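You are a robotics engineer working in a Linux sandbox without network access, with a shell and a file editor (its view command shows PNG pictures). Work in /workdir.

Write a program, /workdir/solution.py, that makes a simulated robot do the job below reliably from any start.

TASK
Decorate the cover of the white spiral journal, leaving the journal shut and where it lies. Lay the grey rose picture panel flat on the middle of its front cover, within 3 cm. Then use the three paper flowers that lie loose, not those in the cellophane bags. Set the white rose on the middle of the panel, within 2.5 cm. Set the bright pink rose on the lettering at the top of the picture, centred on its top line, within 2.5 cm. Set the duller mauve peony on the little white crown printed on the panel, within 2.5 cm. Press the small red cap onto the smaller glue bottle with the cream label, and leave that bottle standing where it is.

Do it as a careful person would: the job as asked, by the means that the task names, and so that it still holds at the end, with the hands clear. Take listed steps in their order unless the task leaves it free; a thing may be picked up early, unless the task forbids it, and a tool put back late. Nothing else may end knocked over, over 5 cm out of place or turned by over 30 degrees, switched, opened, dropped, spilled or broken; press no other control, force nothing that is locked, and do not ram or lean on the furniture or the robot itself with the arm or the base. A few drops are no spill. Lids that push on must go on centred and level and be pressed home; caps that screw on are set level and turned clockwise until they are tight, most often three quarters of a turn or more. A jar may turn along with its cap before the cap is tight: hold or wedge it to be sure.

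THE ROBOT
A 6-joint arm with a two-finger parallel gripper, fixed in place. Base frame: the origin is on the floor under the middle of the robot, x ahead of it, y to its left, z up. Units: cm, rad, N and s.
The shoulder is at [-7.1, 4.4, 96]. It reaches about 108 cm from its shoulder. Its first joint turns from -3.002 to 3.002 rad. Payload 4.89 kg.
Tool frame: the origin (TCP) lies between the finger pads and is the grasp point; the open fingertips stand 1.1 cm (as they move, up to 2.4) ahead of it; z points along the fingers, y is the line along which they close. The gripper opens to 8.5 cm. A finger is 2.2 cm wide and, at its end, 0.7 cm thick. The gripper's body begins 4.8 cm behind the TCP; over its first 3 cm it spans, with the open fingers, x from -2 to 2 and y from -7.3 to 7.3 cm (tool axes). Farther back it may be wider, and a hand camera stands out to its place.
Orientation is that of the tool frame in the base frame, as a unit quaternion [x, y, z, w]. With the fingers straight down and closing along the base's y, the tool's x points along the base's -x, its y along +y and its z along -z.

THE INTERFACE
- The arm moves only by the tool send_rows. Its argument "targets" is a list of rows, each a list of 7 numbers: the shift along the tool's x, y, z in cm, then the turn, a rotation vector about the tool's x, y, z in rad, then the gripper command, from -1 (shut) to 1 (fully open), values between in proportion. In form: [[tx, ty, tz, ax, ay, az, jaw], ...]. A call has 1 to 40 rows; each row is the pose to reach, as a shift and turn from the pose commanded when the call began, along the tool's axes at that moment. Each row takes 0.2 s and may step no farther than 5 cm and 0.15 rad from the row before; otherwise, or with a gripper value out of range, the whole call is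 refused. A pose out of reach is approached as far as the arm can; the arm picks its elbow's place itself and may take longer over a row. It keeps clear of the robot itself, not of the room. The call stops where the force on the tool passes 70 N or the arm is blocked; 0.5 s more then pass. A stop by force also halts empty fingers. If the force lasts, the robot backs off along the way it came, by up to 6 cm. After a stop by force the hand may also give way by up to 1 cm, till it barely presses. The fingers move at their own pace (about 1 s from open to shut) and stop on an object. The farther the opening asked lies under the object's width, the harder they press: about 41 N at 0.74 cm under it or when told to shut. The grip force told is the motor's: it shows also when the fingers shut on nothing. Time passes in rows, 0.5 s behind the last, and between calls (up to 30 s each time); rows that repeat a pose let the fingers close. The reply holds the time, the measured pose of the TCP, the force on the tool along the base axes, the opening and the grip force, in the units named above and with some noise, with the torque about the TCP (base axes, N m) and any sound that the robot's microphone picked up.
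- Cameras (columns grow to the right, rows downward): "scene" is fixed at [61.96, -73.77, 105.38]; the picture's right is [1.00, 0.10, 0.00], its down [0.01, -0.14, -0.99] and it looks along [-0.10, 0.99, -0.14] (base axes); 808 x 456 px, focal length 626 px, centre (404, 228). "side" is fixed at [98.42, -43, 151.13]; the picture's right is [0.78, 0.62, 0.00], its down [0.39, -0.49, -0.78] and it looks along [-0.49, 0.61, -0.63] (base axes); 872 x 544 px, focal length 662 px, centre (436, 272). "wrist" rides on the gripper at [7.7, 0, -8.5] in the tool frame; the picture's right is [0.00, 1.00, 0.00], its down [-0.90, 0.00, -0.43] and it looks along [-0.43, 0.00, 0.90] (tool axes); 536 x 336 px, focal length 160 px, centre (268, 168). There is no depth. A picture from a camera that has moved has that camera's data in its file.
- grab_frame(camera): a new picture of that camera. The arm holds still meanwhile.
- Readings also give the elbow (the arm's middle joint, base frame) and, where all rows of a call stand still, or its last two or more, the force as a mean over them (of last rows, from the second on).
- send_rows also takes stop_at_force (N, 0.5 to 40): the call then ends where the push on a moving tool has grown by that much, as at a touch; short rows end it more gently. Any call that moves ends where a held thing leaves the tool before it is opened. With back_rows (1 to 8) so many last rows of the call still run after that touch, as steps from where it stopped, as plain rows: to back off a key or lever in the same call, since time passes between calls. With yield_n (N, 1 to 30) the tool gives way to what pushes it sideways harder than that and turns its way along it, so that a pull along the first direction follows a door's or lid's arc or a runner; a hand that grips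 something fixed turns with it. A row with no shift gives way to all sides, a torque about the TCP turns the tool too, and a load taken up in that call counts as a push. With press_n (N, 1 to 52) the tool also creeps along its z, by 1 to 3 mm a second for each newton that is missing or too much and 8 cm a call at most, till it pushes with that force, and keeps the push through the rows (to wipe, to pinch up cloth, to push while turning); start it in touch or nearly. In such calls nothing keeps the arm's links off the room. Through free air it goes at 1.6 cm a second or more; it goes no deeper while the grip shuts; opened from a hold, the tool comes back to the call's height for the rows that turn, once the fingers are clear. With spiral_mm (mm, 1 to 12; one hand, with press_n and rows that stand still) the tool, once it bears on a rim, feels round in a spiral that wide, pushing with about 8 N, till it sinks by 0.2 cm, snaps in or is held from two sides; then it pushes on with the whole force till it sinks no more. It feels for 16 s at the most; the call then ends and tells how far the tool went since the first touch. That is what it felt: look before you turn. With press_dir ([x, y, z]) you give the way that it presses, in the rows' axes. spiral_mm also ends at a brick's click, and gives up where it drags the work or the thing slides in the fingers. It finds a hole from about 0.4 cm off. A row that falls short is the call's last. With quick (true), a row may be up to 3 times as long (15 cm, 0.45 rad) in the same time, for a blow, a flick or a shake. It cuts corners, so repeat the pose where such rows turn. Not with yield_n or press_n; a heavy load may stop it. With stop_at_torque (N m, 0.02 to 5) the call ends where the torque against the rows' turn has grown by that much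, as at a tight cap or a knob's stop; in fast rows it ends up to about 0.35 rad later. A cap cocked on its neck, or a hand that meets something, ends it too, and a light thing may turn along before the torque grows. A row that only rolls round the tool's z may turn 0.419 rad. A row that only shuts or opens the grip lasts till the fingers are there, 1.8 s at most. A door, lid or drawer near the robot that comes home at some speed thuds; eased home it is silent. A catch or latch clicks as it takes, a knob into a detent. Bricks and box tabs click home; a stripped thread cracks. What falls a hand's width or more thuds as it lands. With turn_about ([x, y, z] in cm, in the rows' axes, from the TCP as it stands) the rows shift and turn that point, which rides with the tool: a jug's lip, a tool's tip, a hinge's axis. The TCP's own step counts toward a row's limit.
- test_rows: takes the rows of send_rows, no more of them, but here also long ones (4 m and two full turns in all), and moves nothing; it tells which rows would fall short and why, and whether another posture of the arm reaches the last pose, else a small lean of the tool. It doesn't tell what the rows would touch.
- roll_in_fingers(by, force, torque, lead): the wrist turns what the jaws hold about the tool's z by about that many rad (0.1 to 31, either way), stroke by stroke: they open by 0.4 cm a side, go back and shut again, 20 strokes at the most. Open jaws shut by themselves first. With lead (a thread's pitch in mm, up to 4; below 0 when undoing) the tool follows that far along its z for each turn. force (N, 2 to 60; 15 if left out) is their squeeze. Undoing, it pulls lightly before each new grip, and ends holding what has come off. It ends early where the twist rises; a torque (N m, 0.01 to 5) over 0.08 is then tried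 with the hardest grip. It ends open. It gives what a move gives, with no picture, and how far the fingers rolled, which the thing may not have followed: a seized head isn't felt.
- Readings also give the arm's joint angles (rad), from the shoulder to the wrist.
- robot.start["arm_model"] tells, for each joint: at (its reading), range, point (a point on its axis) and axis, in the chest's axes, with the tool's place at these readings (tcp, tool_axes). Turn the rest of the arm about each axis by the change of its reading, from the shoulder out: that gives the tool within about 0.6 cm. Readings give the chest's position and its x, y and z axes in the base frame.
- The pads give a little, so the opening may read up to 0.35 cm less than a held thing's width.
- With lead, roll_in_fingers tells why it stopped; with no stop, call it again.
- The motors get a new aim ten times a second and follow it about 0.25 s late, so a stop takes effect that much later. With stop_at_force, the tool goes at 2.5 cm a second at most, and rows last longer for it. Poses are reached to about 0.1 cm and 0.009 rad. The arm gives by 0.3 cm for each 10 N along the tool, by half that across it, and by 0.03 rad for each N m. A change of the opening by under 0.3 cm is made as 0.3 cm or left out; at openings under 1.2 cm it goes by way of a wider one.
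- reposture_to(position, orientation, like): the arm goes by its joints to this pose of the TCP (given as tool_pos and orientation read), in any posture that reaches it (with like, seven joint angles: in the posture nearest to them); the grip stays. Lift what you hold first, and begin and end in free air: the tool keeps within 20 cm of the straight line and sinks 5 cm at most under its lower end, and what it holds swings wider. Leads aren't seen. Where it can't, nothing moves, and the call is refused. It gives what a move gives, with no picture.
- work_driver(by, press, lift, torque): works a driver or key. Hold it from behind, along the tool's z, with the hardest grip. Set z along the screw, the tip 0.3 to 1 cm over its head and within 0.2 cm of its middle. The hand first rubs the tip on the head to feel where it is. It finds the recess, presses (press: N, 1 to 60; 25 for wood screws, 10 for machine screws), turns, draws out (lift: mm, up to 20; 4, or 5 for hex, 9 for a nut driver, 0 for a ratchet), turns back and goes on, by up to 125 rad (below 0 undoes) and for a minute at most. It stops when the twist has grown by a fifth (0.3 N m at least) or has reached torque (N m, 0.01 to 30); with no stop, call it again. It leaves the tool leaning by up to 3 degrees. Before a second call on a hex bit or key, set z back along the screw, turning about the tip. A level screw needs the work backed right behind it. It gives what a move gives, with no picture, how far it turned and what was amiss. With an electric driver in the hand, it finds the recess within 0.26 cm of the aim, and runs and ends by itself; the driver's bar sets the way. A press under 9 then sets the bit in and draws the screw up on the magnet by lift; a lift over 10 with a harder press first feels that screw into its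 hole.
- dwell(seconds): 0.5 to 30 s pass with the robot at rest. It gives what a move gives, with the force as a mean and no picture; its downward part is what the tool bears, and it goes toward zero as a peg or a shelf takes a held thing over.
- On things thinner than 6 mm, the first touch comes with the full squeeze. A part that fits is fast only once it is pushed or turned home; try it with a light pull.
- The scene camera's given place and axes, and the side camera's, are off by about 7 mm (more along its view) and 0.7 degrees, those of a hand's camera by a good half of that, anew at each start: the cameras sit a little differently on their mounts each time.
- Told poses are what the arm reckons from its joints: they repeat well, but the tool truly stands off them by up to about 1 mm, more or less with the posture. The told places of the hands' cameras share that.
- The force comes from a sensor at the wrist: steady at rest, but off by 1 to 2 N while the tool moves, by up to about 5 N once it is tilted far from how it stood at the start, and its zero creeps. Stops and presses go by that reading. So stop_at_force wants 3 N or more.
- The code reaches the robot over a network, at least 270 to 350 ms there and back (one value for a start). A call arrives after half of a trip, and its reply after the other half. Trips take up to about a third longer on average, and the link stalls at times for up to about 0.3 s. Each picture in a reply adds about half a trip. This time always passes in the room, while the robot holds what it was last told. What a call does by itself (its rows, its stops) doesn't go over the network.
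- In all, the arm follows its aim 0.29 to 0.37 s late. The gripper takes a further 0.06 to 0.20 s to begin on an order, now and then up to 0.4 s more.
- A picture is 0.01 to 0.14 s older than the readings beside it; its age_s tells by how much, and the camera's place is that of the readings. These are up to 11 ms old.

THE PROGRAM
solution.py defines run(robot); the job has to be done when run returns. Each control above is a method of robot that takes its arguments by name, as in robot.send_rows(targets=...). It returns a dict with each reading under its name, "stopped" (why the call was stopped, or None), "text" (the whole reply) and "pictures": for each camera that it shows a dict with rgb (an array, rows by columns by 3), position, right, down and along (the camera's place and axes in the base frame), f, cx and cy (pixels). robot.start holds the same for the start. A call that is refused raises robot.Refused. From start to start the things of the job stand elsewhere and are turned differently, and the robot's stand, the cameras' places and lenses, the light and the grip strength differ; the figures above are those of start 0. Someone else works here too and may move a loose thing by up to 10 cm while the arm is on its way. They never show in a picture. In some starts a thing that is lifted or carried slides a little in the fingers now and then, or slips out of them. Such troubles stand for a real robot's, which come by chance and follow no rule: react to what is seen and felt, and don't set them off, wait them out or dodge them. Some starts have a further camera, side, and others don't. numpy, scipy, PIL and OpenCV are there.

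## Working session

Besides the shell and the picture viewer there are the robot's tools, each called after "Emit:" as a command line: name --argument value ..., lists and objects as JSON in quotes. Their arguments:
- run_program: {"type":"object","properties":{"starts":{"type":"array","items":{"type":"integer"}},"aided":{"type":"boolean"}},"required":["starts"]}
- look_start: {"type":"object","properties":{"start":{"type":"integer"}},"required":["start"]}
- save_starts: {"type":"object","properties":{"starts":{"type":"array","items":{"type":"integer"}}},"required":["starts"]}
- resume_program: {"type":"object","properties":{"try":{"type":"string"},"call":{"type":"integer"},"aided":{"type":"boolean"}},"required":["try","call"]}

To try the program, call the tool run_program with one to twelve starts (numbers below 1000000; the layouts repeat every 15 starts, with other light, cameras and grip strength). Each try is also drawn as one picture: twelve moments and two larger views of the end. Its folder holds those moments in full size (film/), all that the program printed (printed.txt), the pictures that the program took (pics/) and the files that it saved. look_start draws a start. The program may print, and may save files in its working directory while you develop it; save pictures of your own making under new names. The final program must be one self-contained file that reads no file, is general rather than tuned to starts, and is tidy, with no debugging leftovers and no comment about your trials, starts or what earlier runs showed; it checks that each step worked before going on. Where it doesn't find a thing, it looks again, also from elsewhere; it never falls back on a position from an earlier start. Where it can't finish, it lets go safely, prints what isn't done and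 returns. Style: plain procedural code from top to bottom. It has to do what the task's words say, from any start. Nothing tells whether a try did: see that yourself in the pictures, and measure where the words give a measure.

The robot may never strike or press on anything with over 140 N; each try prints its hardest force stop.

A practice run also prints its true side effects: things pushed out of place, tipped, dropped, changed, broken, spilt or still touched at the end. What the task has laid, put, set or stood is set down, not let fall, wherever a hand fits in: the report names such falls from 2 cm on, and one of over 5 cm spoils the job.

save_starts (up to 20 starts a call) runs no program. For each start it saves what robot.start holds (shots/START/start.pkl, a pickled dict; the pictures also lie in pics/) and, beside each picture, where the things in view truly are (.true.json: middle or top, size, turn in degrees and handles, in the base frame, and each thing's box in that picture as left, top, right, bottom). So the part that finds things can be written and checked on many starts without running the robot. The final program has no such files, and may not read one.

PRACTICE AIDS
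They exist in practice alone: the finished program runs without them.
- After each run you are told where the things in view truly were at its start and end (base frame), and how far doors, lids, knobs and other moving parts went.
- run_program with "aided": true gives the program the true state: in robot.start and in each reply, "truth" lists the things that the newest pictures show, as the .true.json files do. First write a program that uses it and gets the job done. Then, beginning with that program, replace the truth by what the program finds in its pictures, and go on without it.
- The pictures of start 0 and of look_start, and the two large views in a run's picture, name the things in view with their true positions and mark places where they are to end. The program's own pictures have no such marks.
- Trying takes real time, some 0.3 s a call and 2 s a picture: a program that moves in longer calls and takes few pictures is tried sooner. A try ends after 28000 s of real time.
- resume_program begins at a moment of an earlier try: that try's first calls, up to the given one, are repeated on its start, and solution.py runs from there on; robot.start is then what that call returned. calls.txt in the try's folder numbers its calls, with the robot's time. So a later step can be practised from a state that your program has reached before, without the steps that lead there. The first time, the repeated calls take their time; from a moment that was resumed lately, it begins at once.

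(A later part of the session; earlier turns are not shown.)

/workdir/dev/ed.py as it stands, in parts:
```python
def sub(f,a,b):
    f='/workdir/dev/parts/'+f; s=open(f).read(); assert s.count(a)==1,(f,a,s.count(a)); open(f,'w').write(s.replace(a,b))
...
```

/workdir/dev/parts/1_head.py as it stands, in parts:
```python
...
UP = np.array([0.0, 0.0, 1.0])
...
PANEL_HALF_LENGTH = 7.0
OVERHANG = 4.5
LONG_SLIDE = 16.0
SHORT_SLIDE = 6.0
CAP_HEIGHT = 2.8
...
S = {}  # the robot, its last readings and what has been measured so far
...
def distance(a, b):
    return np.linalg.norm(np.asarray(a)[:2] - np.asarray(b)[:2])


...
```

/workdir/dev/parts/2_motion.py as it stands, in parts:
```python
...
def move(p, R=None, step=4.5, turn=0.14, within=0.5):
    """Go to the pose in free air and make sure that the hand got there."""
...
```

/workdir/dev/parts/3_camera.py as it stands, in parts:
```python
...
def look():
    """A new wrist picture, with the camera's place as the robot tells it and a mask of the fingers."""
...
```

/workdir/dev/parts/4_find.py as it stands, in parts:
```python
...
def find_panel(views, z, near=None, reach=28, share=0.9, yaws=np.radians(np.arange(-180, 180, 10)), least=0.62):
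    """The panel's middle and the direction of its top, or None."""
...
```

```bash
cd /workdir; cat dev/parts/4_find.py
```

```text
# ---------------------------------------------------------------- finding flat things

def panel_drawing(x, y):
    """The panel's colours at x cm up and y cm left of its middle."""
    def box(x0, x1, y0, y1):
        return (x >= x0) & (x <= x1) & (y >= y0) & (y <= y1)

    def discs(*circles):
        return np.any([np.hypot(x - cx, y - cy) < r for cx, cy, r in circles], 0)

    colours = np.full(x.shape + (3,), 90, np.float32)
    colours[x > -6.1] = 205
    colours[box(-5.5, 6.2, -4.8, 4.75)] = 90
    colours[box(-5.3, 6.05, -4.6, 4.55)] = 205
    colours[box(-4.9, 5.6, -4.15, 4.15)] = (185, 155, 155)
    colours[box(-4.3, 5.0, -3.5, 3.5)] = (104, 102, 116)
    colours[box(3.1, 4.9, -2.8, 2.7)] = (145, 142, 152)
    colours[box(-3.4, -2.8, -3.1, -1.8)] = 180
    colours[discs((1.4, -2.3, 0.75), (-1.3, -1.0, 0.65), (0.4, 2.6, 0.6), (1.9, 1.9, 0.5))] = (130, 145, 100)
    colours[discs((0.5, 0.15, 1.85), (-0.8, -2.4, 0.95), (2.1, -0.8, 0.45), (-0.4, 2.25, 0.4))] = (225, 182, 175)
    return colours


def cover_drawing(x, y):
    return np.float32((abs(x) < 10) & (abs(y) < 7.5))[..., None]


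def correlation(image, seen, template, share):
    """Normalised correlation, over places where at least this share of the template is in sight."""
    def slide(a, b):
        return cv2.matchTemplate(np.float32(a), np.float32(b), cv2.TM_CCORR)
    ones = np.ones(template.shape[:2])
    image = (image - image[seen].mean(0)) * seen[..., None]
    template = template - template.mean((0, 1))
    n = np.maximum(slide(seen, ones), 1)
    ii, tt, it = slide((image ** 2).sum(2), ones), slide(seen, (template ** 2).sum(2)), slide(image, template)
    for k in range(image.shape[2]):
        i, t = slide(image[..., k], ones), slide(seen, template[..., k])
        ii, tt, it = ii - i * i / n, tt - t * t / n, it - i * t / n
    return (n > share * ones.size) * it / np.sqrt(np.maximum(ii, 25 * n) * np.maximum(tt, 1e-3 * n))


def match_drawing(view, image, drawing, half, z, middle, reach, yaws, share):
    """Score, middle and yaw of the best fit of a drawing that lies at height z."""
    def template(res):
        fine = plane([0, 0], np.round(np.divide(half, res)) * res, 0, res / 4)
        return np.atleast_3d(blurred(drawing(fine[..., 0], fine[..., 1]), 1.0 / res))[::4, ::4]

    def shot(grid, res):
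        values, seen = sample(view, grid, image)
        return np.atleast_3d(blurred(values, 0.2 / res)), seen

    coarse, fine, best = template(0.35), template(0.15), (0.0, middle[0], middle[1], 0.0)
    for yaw in yaws:
        grid = plane(middle, np.add(half, reach), z, 0.35, yaw)
        values, seen = shot(grid, 0.35)
        if seen.any():
            score = correlation(values, seen, coarse, share)
            i, j = np.unravel_index(score.argmax(), score.shape)
            best = max(best, (score[i, j], *grid[i + coarse.shape[0] // 2, j + coarse.shape[1] // 2, :2], yaw))
    if best[0] < 0.3:
        return 0.0, np.array(best[1:3]), best[3]

    def misfit(q):
        values, seen = shot(plane(q, half, z, 0.15, q[2] / 6), 0.15)
        return -correlation(values, seen, fine, share - 0.03)[0, 0] if seen.any() else 0.0

    start = np.array([best[1], best[2], 6 * best[3]])
    fit = optimize.minimize(misfit, start, method='Nelder-Mead', options=dict(
        initial_simplex=start + 0.3 * np.eye(4, 3), xatol=0.02, fatol=1e-3))
    return -fit.fun, fit.x[:2], wrapped(fit.x[2] / 6)


def find_panel(views, z, near=None, reach=28, share=0.9, yaws=np.radians(np.arange(-180, 180, 10)), least=0.62):
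    """The panel's middle and the direction of its top, or None."""
    fits = [match_drawing(v, v['rgb'], panel_drawing, (6.4, 5.0), z, v['eye'] if near is None else near, reach,
                          yaws, share) for v in views]
    score, xy, yaw = max(fits, key=lambda fit: fit[0])
    dev(' panel %.2f' % score, xy.round(2), round(np.degrees(yaw), 1))  # DEV
    return dict(xy=xy, yaw=yaw, z=z) if score > least else None


def find_cover(views):
    """The middle of the white cover and the direction of its long side, or None."""
    z = S['table'] + COVER_HEIGHT
    fits = [match_drawing(v, np.clip(paleness(v['rgb']), 50, 140), cover_drawing, (12.6, 10.1), z, v['eye'], 28,
                          np.radians(np.arange(-90, 90, 7.5)), 0.99) for v in views]
    score, xy, yaw = max(fits, key=lambda fit: fit[0])
    dev(' cover', [round(float(f[0]), 2) for f in fits], xy.round(2), round(np.degrees(yaw), 1))  # DEV
    return dict(xy=xy, yaw=wrapped(2 * yaw) / 2, z=z) if score > 0.7 else None


def find_table_edge(views, near):
    """The x of the table's front edge: a long step in colour at the same place in several views."""
    grid = plane([near[0] - 22, near[1] - 12], (22, 28), S['table'], 0.1)
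    steps = []
    for view in views:
        image, seen = sample(view, grid)
        image = blurred(np.log(image[..., 2] + 15.0), 1.2)
        seen = cv2.erode(np.uint8(seen), np.ones((9, 9))) & (grid[..., 0] < view['eye'][0] + 1)
        both = (seen[4:] & seen[:-4]) > 0
        step = np.where(both, abs(image[4:] - image[:-4]), np.nan)
        steps.append([np.nanpercentile(row, 40) if ok.mean() > 0.6 else np.nan for row, ok in zip(step, both)])
    steps = -np.sort(-np.nan_to_num(steps), axis=0)
    dev(' edge %.2f %.2f' % (grid[2:-2, 0, 0][steps[1].argmax()], steps[1].max()), np.sort(steps[1])[[-8, -12]].round(2))  # DEV
    return grid[2:-2, 0, 0][steps[1].argmax()] if steps[1].max() > 0.1 else None


# ---------------------------------------------------------------- finding flowers

def fit_circle(points):
    x = np.linalg.lstsq(np.c_[2 * points, np.ones(len(points))], (points ** 2).sum(1), rcond=None)[0]
    return x[:2], np.sqrt(max(x[2] + x[:2] @ x[:2], 0))


def head_outline(view, centre):
    """The circle that fits the rim of the pale patch at this place, or None."""
    res, rays, radii = 0.1, unit(np.arange(32) * np.pi / 16).T, np.arange(0.6, 2.5, 0.05)
    grid = plane(centre, 4, S['table'] + 0.9, res)
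    image, seen = sample(view, grid)
    pale = blurred(paleness(image), 2.2)

    def on_rings(values, rings=(0.3, 0.6, 0.9)):
        xy = centre + rays[:, None] * np.asarray(rings)[:, None] - grid[0, 0, :2]
        return ndimage.map_coordinates(np.float32(values), np.moveaxis(xy / res, -1, 0), order=1, mode='nearest')

    for tolerance in (0.45, 0.3, 0.3, 0.25):
        inner, outer = np.median(on_rings(pale)), np.percentile(on_rings(pale, [2.3]), 35)
        outside = on_rings(pale, radii) < (inner + outer) / 2
        rim = radii[np.argmax(outside & np.roll(outside, -6, 1), 1)]
        good = outside[:, -10:].any(1) & (rim > 0.9) & (rim < 2.2)
        points = centre + rays * rim[:, None]
        for _ in range(2):
            if good.sum() < 9:
                return None
            centre, radius = fit_circle(points[good])
            good = abs(np.linalg.norm(points - centre, axis=1) - radius) < tolerance
    if not 1.25 < radius < 2.05 or inner < 1.3 * outer + 12:
        return None
    red, green, blue = (on_rings(image[..., k]).mean() + 1 for k in range(3))
    ground = cv2.erode(blurred(paleness(image), 1), np.ones((5, 5)))
    return dict(xy=centre, radius=radius, roundness=good.mean() * on_rings(seen, [2.0]).min(),
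                tint=(red + blue) / (2 * green), pale=blue > max(70, 0.95 * green),
                veil=np.median(on_rings(ground, [radius + 0.6])) / blue)


def flower_heads(view, reach=26):
    """Pale discs of a flower's size with bare ground round them; bagged flowers have a pale veil instead."""
    grid = plane(view['eye'], reach, S['table'] + 0.9, 0.2)
    image, seen = sample(view, grid)
    pale = np.log(paleness(image) + 30)
    blobs = blurred(pale, 3) - blurred(pale, 8)
    peaks = (blobs == cv2.dilate(blobs, np.ones((5, 5)))) & (blobs > 0.08) & seen
    heads = []
    for head in filter(None, (head_outline(view, seed) for seed in grid[peaks][:, :2])):
        misfits = {name: ((head['tint'] - f['tint']) / 0.035) ** 2 + ((head['radius'] - f['radius']) / 0.1) ** 2
                   for name, f in FLOWERS.items()}
        if head['roundness'] > 0.6 and head['pale'] and head['veil'] < 0.52 and min(misfits.values()) < 16:
            heads.append(dict(head, name=min(misfits, key=misfits.get), quality=head['roundness'] - head['veil']))
    return heads


def head_near(view, xy):
    """Whether a close view still shows a flower at this place."""
    head = head_outline(between_fingers(view), xy)
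    dev('   head', head and ((head['xy'] - xy).round(2), *(round(float(head[k]), 2) for k in ('radius', 'roundness', 'tint'))))  # DEV
    return head is not None and head['roundness'] > 0.3 and distance(head['xy'], xy) < 0.9


def on_cover(xy, margin=0.0):
    cover = S['cover']
    return bool(np.all(abs(turned(xy - cover['xy'], -cover['yaw'])) < np.add((10, 7.5), margin)))


def lies_loose(xy):
    """Whether a flower seen here is on the table, and not the cover's print or the bottle from above."""
    return xy[0] > S['edge'] and not on_cover(xy) and (S['bottle'] is None or distance(xy, S['bottle']) > 6)


def find_flower(views, name):
    """Where most views show this flower lying loose on the table, or None."""
    sightings = [[h for h in flower_heads(v) if h['name'] == name and lies_loose(h['xy'])] for v in views]
    groups = []
    for head in sum(sightings, []):
        near = [[h for h in heads if distance(h['xy'], head['xy']) < 1] for heads in sightings]
        groups.append([heads[0] for heads in near if heads])
    best = max(groups, key=lambda group: sum(h['quality'] for h in group), default=[])
    dev(' ', name, [(h['xy'].round(1).tolist(), round(float(h['quality']), 2)) for h in best], 'of', len(groups))  # DEV
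    return np.median([h['xy'] for h in best], 0) if len(best) > 1 else None


def find_change(before, after, expected):
    """The middle of a flower-sized spot that differs between two like views of the cover, or None."""
    def shade_and_hue(image):
        red, green, blue = np.moveaxis(blurred(np.minimum(image, brightest - np.maximum(gain, 0)), 2.5), 2, 0)
        return np.dstack([(red + green + blue) / 0.6, (red - green) / 0.07, (blue - green) / 0.09])

    grid = plane(S['cover']['xy'], (9.7, 7.2), S['cover']['z'] + 0.8, 0.1, S['cover']['yaw'])
    (old, seen), (new, _) = sample(before, grid), sample(after, grid)
    old, new, brightest = np.log(np.float32(old) + 20), np.log(np.float32(new) + 20), np.log(272)
    gain = np.median((new - old)[seen & (np.maximum(old, new).max(2) < brightest - 0.08)], 0)
    old, new, slack = shade_and_hue(old), shade_and_hue(new - gain), np.ones((3, 3))
    change = np.maximum(new - cv2.dilate(old, slack), 0) + np.maximum(cv2.erode(old, slack) - new, 0)
    change = np.clip(np.linalg.norm(change, axis=2) - 0.15, 0, 0.6) / 0.6 * seen
    change = ndimage.gaussian_filter(change, 11, mode='constant')
    spots = grid[(change == cv2.dilate(change, np.ones((25, 25)))) & (change > 0.25)][:, :2]
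    dev(' change %.2f' % change.max(), spots.round(1).tolist(), 'far %.2f' % np.where(np.linalg.norm(grid[..., :2] - expected, axis=2) > 4, change, 0).max())  # DEV
    return min(spots, key=lambda spot: distance(spot, expected), default=None)


# ---------------------------------------------------------------- finding the cap and the bottle

def red_spots(view, z):
    """Rays to the small red spots in a view; their size is judged as if they stood at height z."""
    red, green, blue = np.moveaxis(blurred(view['rgb'], 0.7), 2, 0)
    redness = (red - 2 * green + blue) / (red + green + blue + 30)
    labels, _ = ndimage.label(redness > 0.17)
    spots = []
    for k, box in enumerate(ndimage.find_objects(labels), 1):
        v, u = np.add(np.nonzero(labels[box] == k), [[box[0].start], [box[1].start]])
        rays = np.c_[(np.c_[u, v] + 0.5 - view['centre']) / view['f'], np.ones(len(u))] @ view['axes'].T
        if len(u) < 5 or redness[v, u].max() < 0.28 or not view['free'][v, u].all() or rays[:, 2].max() > -0.2:
            continue
        points = rays * ((z - view['eye'][2]) / rays[:, 2])[:, None]
        middle = np.average(points, 0, redness[v, u] - 0.15)
        sight = middle / np.linalg.norm(middle)
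        spread = np.cov((points - np.outer(points @ sight, sight)).T)
        width, length = 4 * np.sqrt(abs(np.linalg.eigvalsh(spread)[1:]))
        if 0.7 < width < 1.9 and length < 4.2:
            spots.append(dict(eye=view['eye'], sight=sight, p=view['eye'] + middle, length=length))
    return spots


def crossing(eyes, sights):
    """The point nearest to some lines, and by how much they miss it."""
    across = [np.eye(len(s)) - np.outer(s, s) for s in sights]
    p = np.linalg.lstsq(np.vstack(across), np.concatenate([a @ e for a, e in zip(across, eyes)]), rcond=None)[0]
    return p, max(np.linalg.norm(a @ (p - e)) for a, e in zip(across, eyes))


def find_cap(views, z):
    """The middle of the small red thing that most views show near height z, or None."""
    spots = [s for v in views for s in red_spots(v, z)]
    groups = [[t for t in spots if distance(s['p'], t['p']) < 1.5] for s in spots]
    groups = [g for g in groups if len(g) > 1 and g[0]['p'][0] > S['edge']]
    dev('  cap', [(s['p'][:2].round(1).tolist(), round(float(s['length']), 1)) for s in spots][:8])  # DEV
    if not groups:
        return None
    best = max(groups, key=len)
    return crossing([s['eye'] for s in best], [s['sight'] for s in best])[0]


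def bottle_likeness(view, grid):
    """How well a pale outline of the small bottle's width and height stands on each point of the grid."""
    pale = blurred(np.sqrt(paleness(view['rgb']) / 255 + 0.05), 0.8)
    away = (grid - view['eye']) * [1, 1, 0]
    away /= np.linalg.norm(away, axis=2, keepdims=True) + 1e-6
    left = np.cross(UP, away)
    seen = np.ones(grid.shape[:2], bool)

    def at(height, behind=0.0, beside=0.0):
        values, in_sight = sample(view, grid + height * UP + behind * away + beside * left, pale)
        seen[~in_sight] = False
        return values

    steps = [at(h, 0, 1.1 * side) - at(h, 0, 2.4 * side) for h in (3, 4.5, 6) for side in (-1, 1)]
    steps += [at(8.5) - at(8.5, 1.2, 2.1), at(8.5) - at(8.5, 1.2, -2.1), at(8.5) - at(NOZZLE_HEIGHT, 2.4),
              at(1.5) - at(0, -2.6)]
    return (np.mean(steps, 0) + np.min(steps, 0)) / 2 * seen, seen


def find_bottle(views, middle=(60, 15), reach=(45, 60), res=0.4, least=0.12):
    """Where the small bottle stands, to within a centimetre, or None."""
    grid = plane(middle, reach, S['table'], res)
    likeness, seen = np.sum([bottle_likeness(v, grid) for v in views], 0)
    score = likeness / (seen + 0.7) * (grid[..., 0] > S['edge'])
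    i, j = np.unravel_index(score.argmax(), score.shape)
    dev('  bottle %.2f' % score[i, j], grid[i, j, :2].round(1), seen[i, j], 'next %.2f' % np.where(np.linalg.norm(grid - grid[i, j], axis=2) > 4, score, 0).max())  # DEV
    return grid[i, j, :2] if score[i, j] > least else None


def bottle_bearing(view, near):
    """The direction from the camera in which the bottle's outline is its own mirror image."""
    edges = np.sqrt(ndimage.gaussian_gradient_magnitude(np.sqrt(paleness(view['rgb']) + 10), 0.8))
    span = distance(view['eye'], near)

    def symmetry(angle):
        middle = view['eye'][:2] + (span - 0.8) * unit(angle)
        strip = sample(view, plane(middle, (3.0, 2.2), S['table'] + 8.5, 0.08, angle), edges)[0]
        return np.corrcoef(strip.ravel(), strip[:, ::-1].ravel())[0, 1]

    angles = direction(view['eye'], near) + np.arange(-1.0, 1.0, 0.02) / span
    return max(angles, key=symmetry)
```

```bash
cd /workdir; sed -n 1,420p dev/parts/5_steps.py
```

```text
# ---------------------------------------------------------------- searching

def survey(shift=(0, 0, 0)):
    """Pictures of the whole table."""
    views = []
    rise(100)
    for *p, heading, tilt in SURVEY:
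        fly(np.add(p, shift, dtype=float), np.radians(heading), np.radians(tilt))
        views.append(look())
    return views


def views_round(xy):
    """Two pictures, turned against each other, of the table round a place."""
    views = []
    for turn in (-0.8, 0.8):
        p = at_height(xy, S['table'] + 25)
        p[:2] -= max(distance(p, ARM_AXIS) - 88, 0) * unit(outward(p))
        travel(p, outward(p) + turn)
        views.append(look())
    return views


def search(what, find, near=None):
    """Look for a thing: in the survey or round its last place, then anew over the whole table."""
    found = find(S['survey'] if near is None else views_round(near))
    for shift in ((0, 0, 0), (4, -6, -3)):
        if found is None:
            found = find(survey(shift))
    if found is None:
        raise Trouble('%s is nowhere to be seen' % what)
    return found


def study_table():
    """Calibrate the camera and find the things that stay where they are."""
    grip(FULL_OPEN)
    S['survey'] = survey()
    S['table'] = rough_table_height(S['survey'])
    S['pairs'] = pair_features(S['survey'])
    calibrate()
    S['cover'] = search('the white journal', find_cover)
    S['cover'] = find_cover([view_cover()]) or S['cover']
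    S['edge'] = search("the table's edge", lambda views: find_table_edge(views, (50, 50)))
    S['bottle'] = find_bottle(S['survey'])


def view_cover():
    """A picture from straight above the journal, always from the same place."""
    cover = S['cover']
    heading = cover['yaw'] - np.copysign(1.7, wrapped(outward(cover['xy']) - cover['yaw']))
    p = at_height(cover['xy'] + 5.5 * unit(heading), cover['z'] + 16)
    grip(FULL_OPEN)
    travel(p, heading)
    move(p, hand_at(p, heading), within=0.1)
    return look()


# ---------------------------------------------------------------- the panel

def slide_panel(panel, goal, goal_yaw, ahead=0.0, longest=LONG_SLIDE):
    """Press two fingertips down so far ahead of the panel's middle and draw it toward a pose.

    It turns only while it slides. Tells where it should be now.
    """
    length = min(distance(panel['xy'], goal), longest)
    goal = panel['xy'] + length * unit(direction(panel['xy'], goal))
    turn = np.clip(wrapped(goal_yaw - panel['yaw']) / 0.7, -0.07 * length, 0.07 * length)
    spot = panel['xy'] + [ahead, 0]
    heading = (outward(spot) if distance(spot, ARM_AXIS) > 85 else 0) - turn / 2
    R = hand_at(at_height(np.maximum(spot, goal), panel['z']), heading)
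    touch = at_height(spot - 2.3 * R[:2, 2], panel['z'] + finger_drop(R, 4))
    grip(4)
    travel(touch + 7 * UP, heading)
    move(touch + 2.4 * UP, R)
    if not touch_down(3.7):
        raise Trouble('the fingers did not meet the panel')
    dev(' touch', S['p'], 'expected', touch.round(2), truth('panel'))  # DEV
    top = S['p'][2] - finger_drop(R, 4)
    now = find_panel([look()], top, panel['xy'], 2, 0.35, panel['yaw'] + np.array([-0.15, 0, 0.15]), 0.4)
    if now is None or distance(now['xy'], panel['xy']) > 1.5:
        move(S['p'] + 3 * UP)
        return panel['xy']
    if not S['height_felt']:
        S['height_felt'] = True
        calibrate(top - PANEL_THICKNESS)
        S['cover']['z'] = S['table'] + COVER_HEIGHT
    stroke(S['p'], press_n=4)
    end = goal + turned(S['p'][:2] - panel['xy'], turn)
    stroke(at_height(end, S['p'][2]), about('z', turn) @ S['R'], max(length / 28, 0.2), 0.06,
           press_n=4, press_dir=(-S['R'][2]).tolist())
    dev(' slid', goal.round(1), round(turn, 2), S['p'], S['reply']['contact_force'], S['reply']['stopped'], truth('panel'), truth('card'))  # DEV
    move(S['p'] + 3 * UP)
    return goal


def panel_from_above(near):
    """Look at the panel on the table from close by; search if it isn't there."""
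    z = S['table'] + PANEL_THICKNESS
    travel(at_height(near + [6, 0], z + 19), 0)
    return find_panel([look()], z, near, 12) or search('the panel', lambda views: find_panel(views, z), near)


def clear_lane():
    """The y of a lane from the table's front to the journal that passes left of the bottle."""
    return max(S['cover']['xy'][1] + 4, -np.inf if S['bottle'] is None else S['bottle'][1] + 13)


def bring_panel_to_edge(near):
    """Slide the panel until its lower end juts out over the table's edge."""
    for _ in range(24):
        panel = panel_from_above(near)
        (x, y), askew = panel['xy'], abs(panel['yaw'])
        S['last_seen']['panel'] = panel['xy']
        goal = np.array([S['edge'] + PANEL_HALF_LENGTH - OVERHANG, np.clip(y, *PINCH_LANE)])
        way = distance(panel['xy'], goal)
        if abs(goal[0] - x) < 0.6 and abs(goal[1] - y) < 1.5 and askew < 0.2:
            return panel
        if x > S['edge'] + 24:  # off the bare table, short strokes keep the fingers on the panel
            near = slide_panel(panel, [S['edge'] + 18, max(y, clear_lane())], 0, 1, SHORT_SLIDE)
        elif askew > 0.17 + 0.02 * way:  # a detour gives it room to turn
            near = slide_panel(panel, [S['edge'] + 11, PINCH_LANE[0] + (2 if y < PINCH_LANE[0] - 5 else -12)], 0)
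        else:
            near = slide_panel(panel, goal, 0, 3 if way < LONG_SLIDE + 2 else 0)
    raise Trouble("the panel would not come to the table's edge")


def carry_panel(panel):
    """Pinch the jutting end, carry the panel to the cover and let it slide off the lower finger."""
    cover, R, slope = S['cover'], level_hand(PINCH_HEADING), np.radians(25)
    middle, axis = at_height(panel['xy'], S['table'] + 0.15), at_height(unit(panel['yaw']), 0)
    pinch = middle + axis * (S['edge'] - 1.3 - middle[0]) / axis[0] - 2.4 * R[:, 2]
    retreat = -7 * R[:, 2]
    grip(3)
    change_posture(level=True)
    move(pinch + retreat + 20 * UP, R)
    move(pinch + retreat, R)
    move(pinch, R, step=2, within=0.15)
    grip(0)
    take('panel', 3, retreat)
    move(pinch + UP, R, step=1)
    goal, lane, high = cover_goal() + 0.7 * unit(cover['yaw']), clear_lane(), cover['z'] + 5.5
    route = [(middle + [3, 0, 0], S['table'] + 6, panel['yaw'], 2),
             ((S['edge'] + 22, lane), S['table'] + 6.5, -0.5, 3),
             ((goal[0] - 15, lane), high, -0.5, 3),
             (goal - [6, 0], high, cover['yaw'], 3),
             (goal, high, cover['yaw'], 3),
             (goal, cover['z'] + 0.2 + PANEL_HALF_LENGTH * np.sin(slope), cover['yaw'], 1)]
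    for xy, z, yaw, step in route:
        tilt = about('z', yaw) @ about('y', slope) @ about('z', -panel['yaw'])
        move(at_height(xy, z) - tilt @ (middle - pinch), tilt @ R, step, 0.08, 0.3)
        check_hold()
    for opening in range(1, 8):
        release(opening)
    touch_down(3)
    move(S['p'] + 0.3 * UP)
    move(S['p'] - 6 * at_height(unit(cover['yaw']), 0), step=0.5)
    change_posture(level=False)


def cover_goal():
    """The middle of the cover's face, which lies a little away from the spiral."""
    return S['cover']['xy'] + turned([0, -0.5], S['cover']['yaw'])


def panel_on_cover():
    """The panel if it lies on the cover, or leans on it with its top well over the front edge; else None."""
    view, cover = view_cover(), S['cover']
    S['cover_view'] = view
    panel = (find_panel([view], cover['z'] + PANEL_THICKNESS, cover['xy'], 9, 0.6)
             or find_panel([view], cover['z'] - 0.7, cover['xy'] - [12, 0], 5, 0.6, least=0.55))
    return panel if panel and on_cover(panel['xy'], (4.3, 0)) else None


def centre_panel(panel):
    """Slide the panel on the cover until it lies straight on the middle."""
    goal, yaw = cover_goal(), S['cover']['yaw']
    for k in range(10):
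        if panel is None:
            raise Trouble('the panel is not on the cover')
        if not on_cover(panel['xy'], -1.5):
            slide_panel(panel, goal, yaw, 5, SHORT_SLIDE)
        elif k < 6 and abs(wrapped(panel['yaw'] - yaw)) > 0.2:
            slide_panel(panel, goal + [np.copysign(3.5, goal[0] - panel['xy'][0]), 0], yaw, 0, SHORT_SLIDE)
        elif distance(panel['xy'], goal) > 1.5:
            slide_panel(panel, goal, yaw, 0, SHORT_SLIDE)
        else:
            return panel
        panel = panel_on_cover()
    raise Trouble('the panel lies off the middle of the cover')


def lay_panel():
    """Lay the panel on the middle of the cover."""
    panel = panel_on_cover() if 'panel' in S['taken'] else None
    if panel is None:
        z = S['table'] + PANEL_THICKNESS
        near = search('the panel', lambda views: find_panel(views, z), S['last_seen'].get('panel'))['xy']
        carry_panel(bring_panel_to_edge(near))
        panel = panel_on_cover()
    S['panel'] = centre_panel(panel)


# ---------------------------------------------------------------- the flowers

def clutter_in_view(view, grid):
    """How much each point of the grid stands out from the bare ground round the flower in its middle."""
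    pale, middle = blurred(paleness(sample(view, grid)[0]), 1), len(grid) // 2
    solid = cv2.morphologyEx(pale, cv2.MORPH_OPEN, np.ones((7, 7)))
    bare = np.percentile(solid, 25) + 20
    head = np.median(pale[middle - 7:middle + 8, middle - 7:middle + 8])
    return np.clip((solid - bare) / max(0.6 * head - bare, 10), 0, 1)


def free_heading(xy, radius, clutter_at):
    """The heading at which the open fingers come down clear of the flower's neighbours."""
    clutter = blurred(clutter_at(plane(xy, 5, S['table'] + 0.7, 0.1)), 2)
    tips = plane([0, radius + 1.2], (1.4, 0.8), 0, 0.2)[..., :2].reshape(-1, 2)

    def cost(turn):
        cells = np.round(turned(np.vstack([tips, -tips]), outward(xy) + turn) / 0.1).astype(int) + 50
        return clutter[cells[:, 0], cells[:, 1]].mean() + 0.03 * abs(turn)

    return outward(xy) + min(np.radians(np.arange(-90, 91, 3)), key=cost)


def close_gently(width):
    """Close the fingers step by step until the petals just push back, and ease off if they push hard."""
    for _ in range(10):
        grip(width)
        force = squeeze()
        dev('   close %.2f %.1f' % (width, force), S['reply']['gripper_width'])  # DEV
        if 0.8 < force < 2.5 or width < 1.9:
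            return
        if force > 0.8:
            grip(width + 0.7)
        width += 0.15 if force > 0.8 else -GRIP_STEP


def grip_flower(name, xy, floor, heading, still_there):
    """Lower the fingers round a flower and close them until the petals just push back."""
    radius = FLOWERS[name]['radius']
    R = hand_at(at_height(xy, floor + 7), heading)
    p = at_height(xy - 1.8 * R[:2, 2], floor + 0.35 + finger_drop(R, 1.6 * radius))
    move(p + 8 * UP, R)
    for height in (2.2, 0):
        move(p + height * UP, R, step=2, within=0.15)
        if not still_there():
            raise Trouble('the %s is not between the fingers' % name)
    dev(' grasp', name, S['p'], round(np.degrees(heading)), S['reply']['contact_force'], truth(name))  # DEV
    close_gently(2 * radius - 0.15)
    take(name, 2 * radius + 0.8, 3 * UP)
    S['held'].update(foot=S['R'].T @ (at_height(xy, floor) - S['p']), upright=S['R'][2], heading=heading)


def pick_from_table(name):
    radius, floor = FLOWERS[name]['radius'], S['table'] + MAT_HEIGHT
    xy = S['last_seen'][name] = search('the ' + name, lambda views: find_flower(views, name), S['last_seen'].get(name))
    grip(2 * radius + 1.5)
    travel(at_height(xy + 4 * unit(outward(xy)), floor + 15), outward(xy))
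    view = look()
    if not head_near(view, xy):
        raise Trouble('the %s is no longer where it was seen' % name)
    heading = free_heading(xy, radius, lambda grid: clutter_in_view(view, grid))
    grip_flower(name, xy, floor, heading, lambda: head_near(look(), xy))


def pick_from_cover(name, xy):
    """Take up a flower that came to lie on the wrong spot."""
    radius, floor = FLOWERS[name]['radius'], S['panel']['z']

    def neighbours(grid):
        near = [np.linalg.norm(grid[..., :2] - other, axis=2) < 1.9 for other in S['placed']]
        return np.any([np.zeros(grid.shape[:2]), *near], 0)

    heading = free_heading(xy, radius, neighbours)
    grip(2 * radius + 1.9)
    travel(at_height(xy, floor + 11), heading)
    grip_flower(name, xy, floor, heading, lambda: True)


def set_flower(name, goal):
    """Carry the flower low over the table and open the fingers just above the panel."""
    held, top = S['held'], S['panel']['z']
    play = 0.5 if distance(goal, ARM_AXIS) < 90 else 0
    heading = outward(goal) + np.clip(wrapped(held['heading'] - outward(goal)), -play, play)
    R = hand_at(at_height(goal, top + 5), heading)
    lean = np.linalg.norm((R @ held['upright'])[:2])
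    p = at_height(goal, top + 0.35 + FLOWERS[name]['radius'] * lean) - R @ held['foot']
    p[2] = max(p[2], top + 0.3 + finger_drop(R, S['width']))
    for target, turn, step in ((at_height(S['p'], top + 5.2), S['R'], 2), (p + 2.4 * UP, R, 3), (p, R, 1)):
        move(target, turn, step, within=0.2)
        look()  # DEV
        check_hold()
    release(held['opening'])
    move(S['p'] + 3 * UP, step=1.5)


def place_flower(name):
    """Set one flower on its place on the panel."""
    goal = S['panel']['xy'] + turned(FLOWERS[name]['place'], S['panel']['yaw'])
    spot = None
    for _ in range(3):
        if name in S['taken']:
            view = view_cover()
            spot = find_change(S['cover_view'], view, goal)
            dev(' goal', goal.round(2), truth(name))  # DEV
            if spot is not None and distance(spot, goal) < 1.5:
                S['cover_view'] = view
                S['placed'].append(spot)
                return
        if spot is None:
            pick_from_table(name)
        else:
            pick_from_cover(name, spot)
        set_flower(name, goal)
    raise Trouble('the %s has not been seen on its place' % name)


# ---------------------------------------------------------------- the cap

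def two_views(xy, height, heading):
    """Two pictures from above a place, the second one at this heading."""
    views = []
    for turn in (np.copysign(1.4, wrapped(outward(xy) - heading)), 0):
        travel(at_height(xy, S['table'] + height), heading + turn)
        views.append(look())
    return views


def pick_cap(bottle):
    """Take the standing cap by its top, with the camera on the side away from the bottle."""
    z = S['table'] + 0.9
    xy = search('the red cap', lambda views: find_cap(views, z), S['last_seen'].get('cap'))[:2]
    S['last_seen']['cap'] = xy
    heading = direction(xy, bottle) if distance(xy, bottle) < 16 else outward(xy)
    heading = outward(xy) + np.clip(wrapped(heading - outward(xy)), -2.5, 2.5)
    grip(4)
    cap = find_cap(two_views(xy, 15.5, heading), z)
    dev(' cap at', cap, truth('cap'))  # DEV
    if cap is None or distance(cap, xy) > 2:
        raise Trouble('the cap is no longer where it was seen')
    for height in (3.5, 0):
        move(at_height(cap, S['table'] + CAP_HEIGHT + height), hand(heading), step=2, within=0.08)
        spots = red_spots(between_fingers(look()), z)
        dev('   spots', [(s['p'].round(2).tolist(), round(float(s['length']), 2)) for s in spots])  # DEV
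        if not any(distance(s['p'], cap) < 0.7 for s in spots):
            raise Trouble('the cap is not between the fingers')
    grip(1.7)
    grip(0)
    take('cap', 4, 4 * UP)
    look()  # DEV


def measure_bottle(xy):
    """The bottle's axis, from three pictures taken round it."""
    for _ in range(3):
        views = []
        for turn in (-1.3, 1.3, 0):
            fly(at_height(xy, S['table'] + NOZZLE_HEIGHT + 7.5), outward(xy) + turn, step=3)
            views.append(between_fingers(look()))
        near = find_bottle(views, xy, 14, 0.2)
        if near is None:
            break
        if distance(near, xy) < 1.5:
            near, miss = crossing([v['eye'][:2] for v in views], [unit(bottle_bearing(v, near)) for v in views])
            dev(' bottle axis', near.round(2), round(miss, 3), truth('bottle'))  # DEV
            if miss < 0.15:
                return near
        xy = S['last_seen']['bottle'] = near
    raise Trouble('the bottle is no longer where it was seen')


def lower_cap(axis):
    """Lower the cap over the nozzle; tell whether it went on."""
    move(at_height(axis, S['table'] + NOZZLE_HEIGHT + CAP_HEIGHT + 1.5), hand(outward(axis)), step=2, within=0.06)
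    check_hold()
    if find_bottle([between_fingers(look())], axis, 0.8, 0.1, 0.06) is None:
        return False
    touched = touch_down(S['p'][2] - S['table'] - CAPPED_HEIGHT + 1, 4)
    dev(' cap touch', S['p'], S['reply']['contact_force'], 'snap' in S['reply']['text'], truth('cap'))  # DEV
    return touched and S['p'][2] < S['table'] + CAPPED_HEIGHT + 1.3


def press_until_snap(forces):
    for force in forces:
        reply = stroke(S['p'], press_n=force)
        dev(' cap press', S['p'], reply['contact_force'], reply['gripper_width'], 'snap' in reply['text'])  # DEV
        if 'snap' in reply['text']:
            return True
    return False


def push_cap_on(bottle):
    """Put the held cap on the nozzle and press it home, if need be with the shut fingertips."""
    for _ in range(3):
        rise(S['table'] + NOZZLE_HEIGHT + 7.5, step=3)
        check_hold()
        bottle = S['last_seen']['bottle'] = measure_bottle(bottle)
        if lower_cap(bottle):
            break
    else:
        raise Trouble('the cap would not go over the nozzle')
    snapped = 'snap' in S['reply']['text']
    snapped |= press_until_snap([10] if snapped else [10, 18])
    release(3)
    move(S['p'] + 4 * UP, step=2)
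    if not snapped:
        grip(0)
        touch_down(3, 4)
        press_until_snap([20, 32, 45])
        move(S['p'] + 2 * UP)
    return bottle


def cap_sits_on(bottle):
    z = S['table'] + CAPPED_HEIGHT - 1.8
    grip(FULL_OPEN)
    cap = find_cap(two_views(bottle, CAPPED_HEIGHT + 11, outward(bottle)), z)
    dev(' capped', cap, truth('cap'), truth('bottle'))  # DEV
```

```bash
cd /workdir; sed -n '421,$p' dev/parts/5_steps.py; cat dev/parts/9_dev.py; cat dev/build.sh dev/ed.py dev/exp.sh
```

```text
    return cap is not None and distance(cap, bottle) < 1 and abs(cap[2] - z) < 1.2


def cap_bottle():
    """Press the red cap onto the small bottle."""
    bottle = S['last_seen']['bottle'] = search('the small glue bottle', find_bottle, S['last_seen'].get('bottle'))
    if 'cap' in S['taken'] and cap_sits_on(bottle):
        return
    pick_cap(bottle)
    if not cap_sits_on(push_cap_on(bottle)):
        raise Trouble('the cap is not on the bottle')


# ---------------------------------------------------------------- the job

def let_go():
    """Put back what is still in the fingers and bring the hand into free air."""
    held, S['held'] = S['held'], None
    if held and holding():
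        rise(S['table'] + (NOZZLE_HEIGHT + 7.5 if held['name'] == 'cap' else 9))
        move(at_height(held['p'], S['p'][2]), held['R'], step=3)
        move(held['p'] + 0.1 * UP, held['R'], step=1)
        S['last_seen'][held['name']] = held['p'][:2]
    if held and distance(S['p'], held['p']) < 3:
        grip(held['opening'])
        move(S['p'] + held['retreat'], step=2)
    change_posture(level=False)


def attempt(step, *arguments):
    """Try a step a few times; tell whether it worked."""
    for _ in range(5):
        try:
            let_go()
            step(*arguments)
            return True
        except (Trouble, S['robot'].Refused) as trouble:
            print('Trouble: %s' % trouble)
            dev('TROUBLE', trouble)  # DEV
    return False


def withdraw():
    rise(S['table'] + 25)


def run(robot):
    S.clear()
    S.update(robot=robot, width=FULL_OPEN, level=False, held=None, mount=np.zeros(6), height_felt=False,
             last_seen={}, taken=set(), placed=[])
    note(robot.start)
    done = {}
    if attempt(study_table):
        done['panel'] = attempt(lay_panel)
        for name in FLOWERS:
            done[name] = done['panel'] and attempt(place_flower, name)
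        done['cap'] = attempt(cap_bottle)
        attempt(withdraw)
    missing = [name for name in ('panel', *FLOWERS, 'cap') if not done.get(name)]
    print('Not done: ' + ', '.join(missing) if missing else 'All done.')


def dev(*a):  # DEV
    with open('dev.txt', 'a') as f: print('%5.0f' % S['reply']['t'], *a, file=f)  # DEV


def truth(name):  # DEV
    if 'truth' not in S['robot'].start: return ''  # DEV
    key = {'panel': 'rose picture', 'white rose': 'full-blown white', 'pink rose': 'full-blown pink', 'mauve peony': 'paper peony', 'cap': 'red nozzle', 'bottle': 'paper glue', 'card': 'card sheet'}[name]  # DEV
    for t in S['robot'].grab_frame(camera='wrist')['truth']:  # DEV
        if t['name'].startswith(key): return 'TRUE %s yaw %s tilt %s foot %s' % (t['centre'], t.get('yaw'), t.get('tilt'), t.get('foot_top_z', [0])[0])  # DEV
#!/bin/sh
cd /workdir && cat dev/parts/[1-9]_*.py > solution.py && python3 -c "import solution"
def sub(f,a,b):
    f='/workdir/dev/parts/'+f; s=open(f).read(); assert s.count(a)==1,(f,a,s.count(a)); open(f,'w').write(s.replace(a,b))
def between(f,start,end,new):
    f='/workdir/dev/parts/'+f; s=open(f).read(); assert s.count(start)==1,(start,s.count(start)); a=s.index(start); b=s.index(end,a+1) if end else len(s); open(f,'w').write(s[:a]+new+s[b:])
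#!/bin/sh
# build solution.py with the run() from stdin appended
cd /workdir && cat dev/parts/[1-9]_*.py > solution.py && cat dev/exp_base.py - >> solution.py
```

```bash
cd /workdir/dev && python3 - <<'E'
from ed import *
sub('5_steps.py',"""    now = find_panel([look()], top, panel['xy'], 2, 0.35, panel['yaw'] + np.array([-0.15, 0, 0.15]), 0.4)
    if now is None or distance(now['xy'], panel['xy']) > 1.5:
        move(S['p'] + 3 * UP)
        return panel['xy']
""","""    if panel['xy'][0] <= S['edge'] + BARE_STRIP:  # if it has been moved, it could be drawn off the table
        now = find_panel([look()], top, panel['xy'], 2, 0.35, panel['yaw'] + np.array([-0.15, 0, 0.15]), 0.4)
        if now is None or distance(now['xy'], panel['xy']) > 1.5:
            move(S['p'] + 3 * UP)
            return panel['xy']
""")
sub('5_steps.py',"if x > S['edge'] + 24:  # off","if x > S['edge'] + BARE_STRIP:  # off")
sub('1_head.py',"OVERHANG = 4.5\n","OVERHANG = 4.5\nBARE_STRIP = 24.0\n")
E
sh build.sh; ls /workdir /workdir/runs 2>/dev/null | head -60
```

```text
/workdir:
dev
pics
runs
shots
solution.py
start0
tools_list.py
view

/workdir/runs:
002_start1
003_start0
004_start0
005_start0
006_start0
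007_start0
008_start0
009_start1
010_start1
011_start1
012_start1
013_start1
014_start1
015_start12
015_start13
015_start14
015_start2
015_start3
015_start4
015_start5
015_start7
015_start8
015_start9
016_start16
017_start17
017_start18
017_start19
017_start20
018_start18
018_start19
018_start21
018_start22
018_start23
018_start24
019_start24
020_start24
021_start24
022_start24
023_start24
024_start19
025_start17
026_start24
027_start24
028_start17
029_start12
029_start13
029_start18
029_start19
029_start20
```

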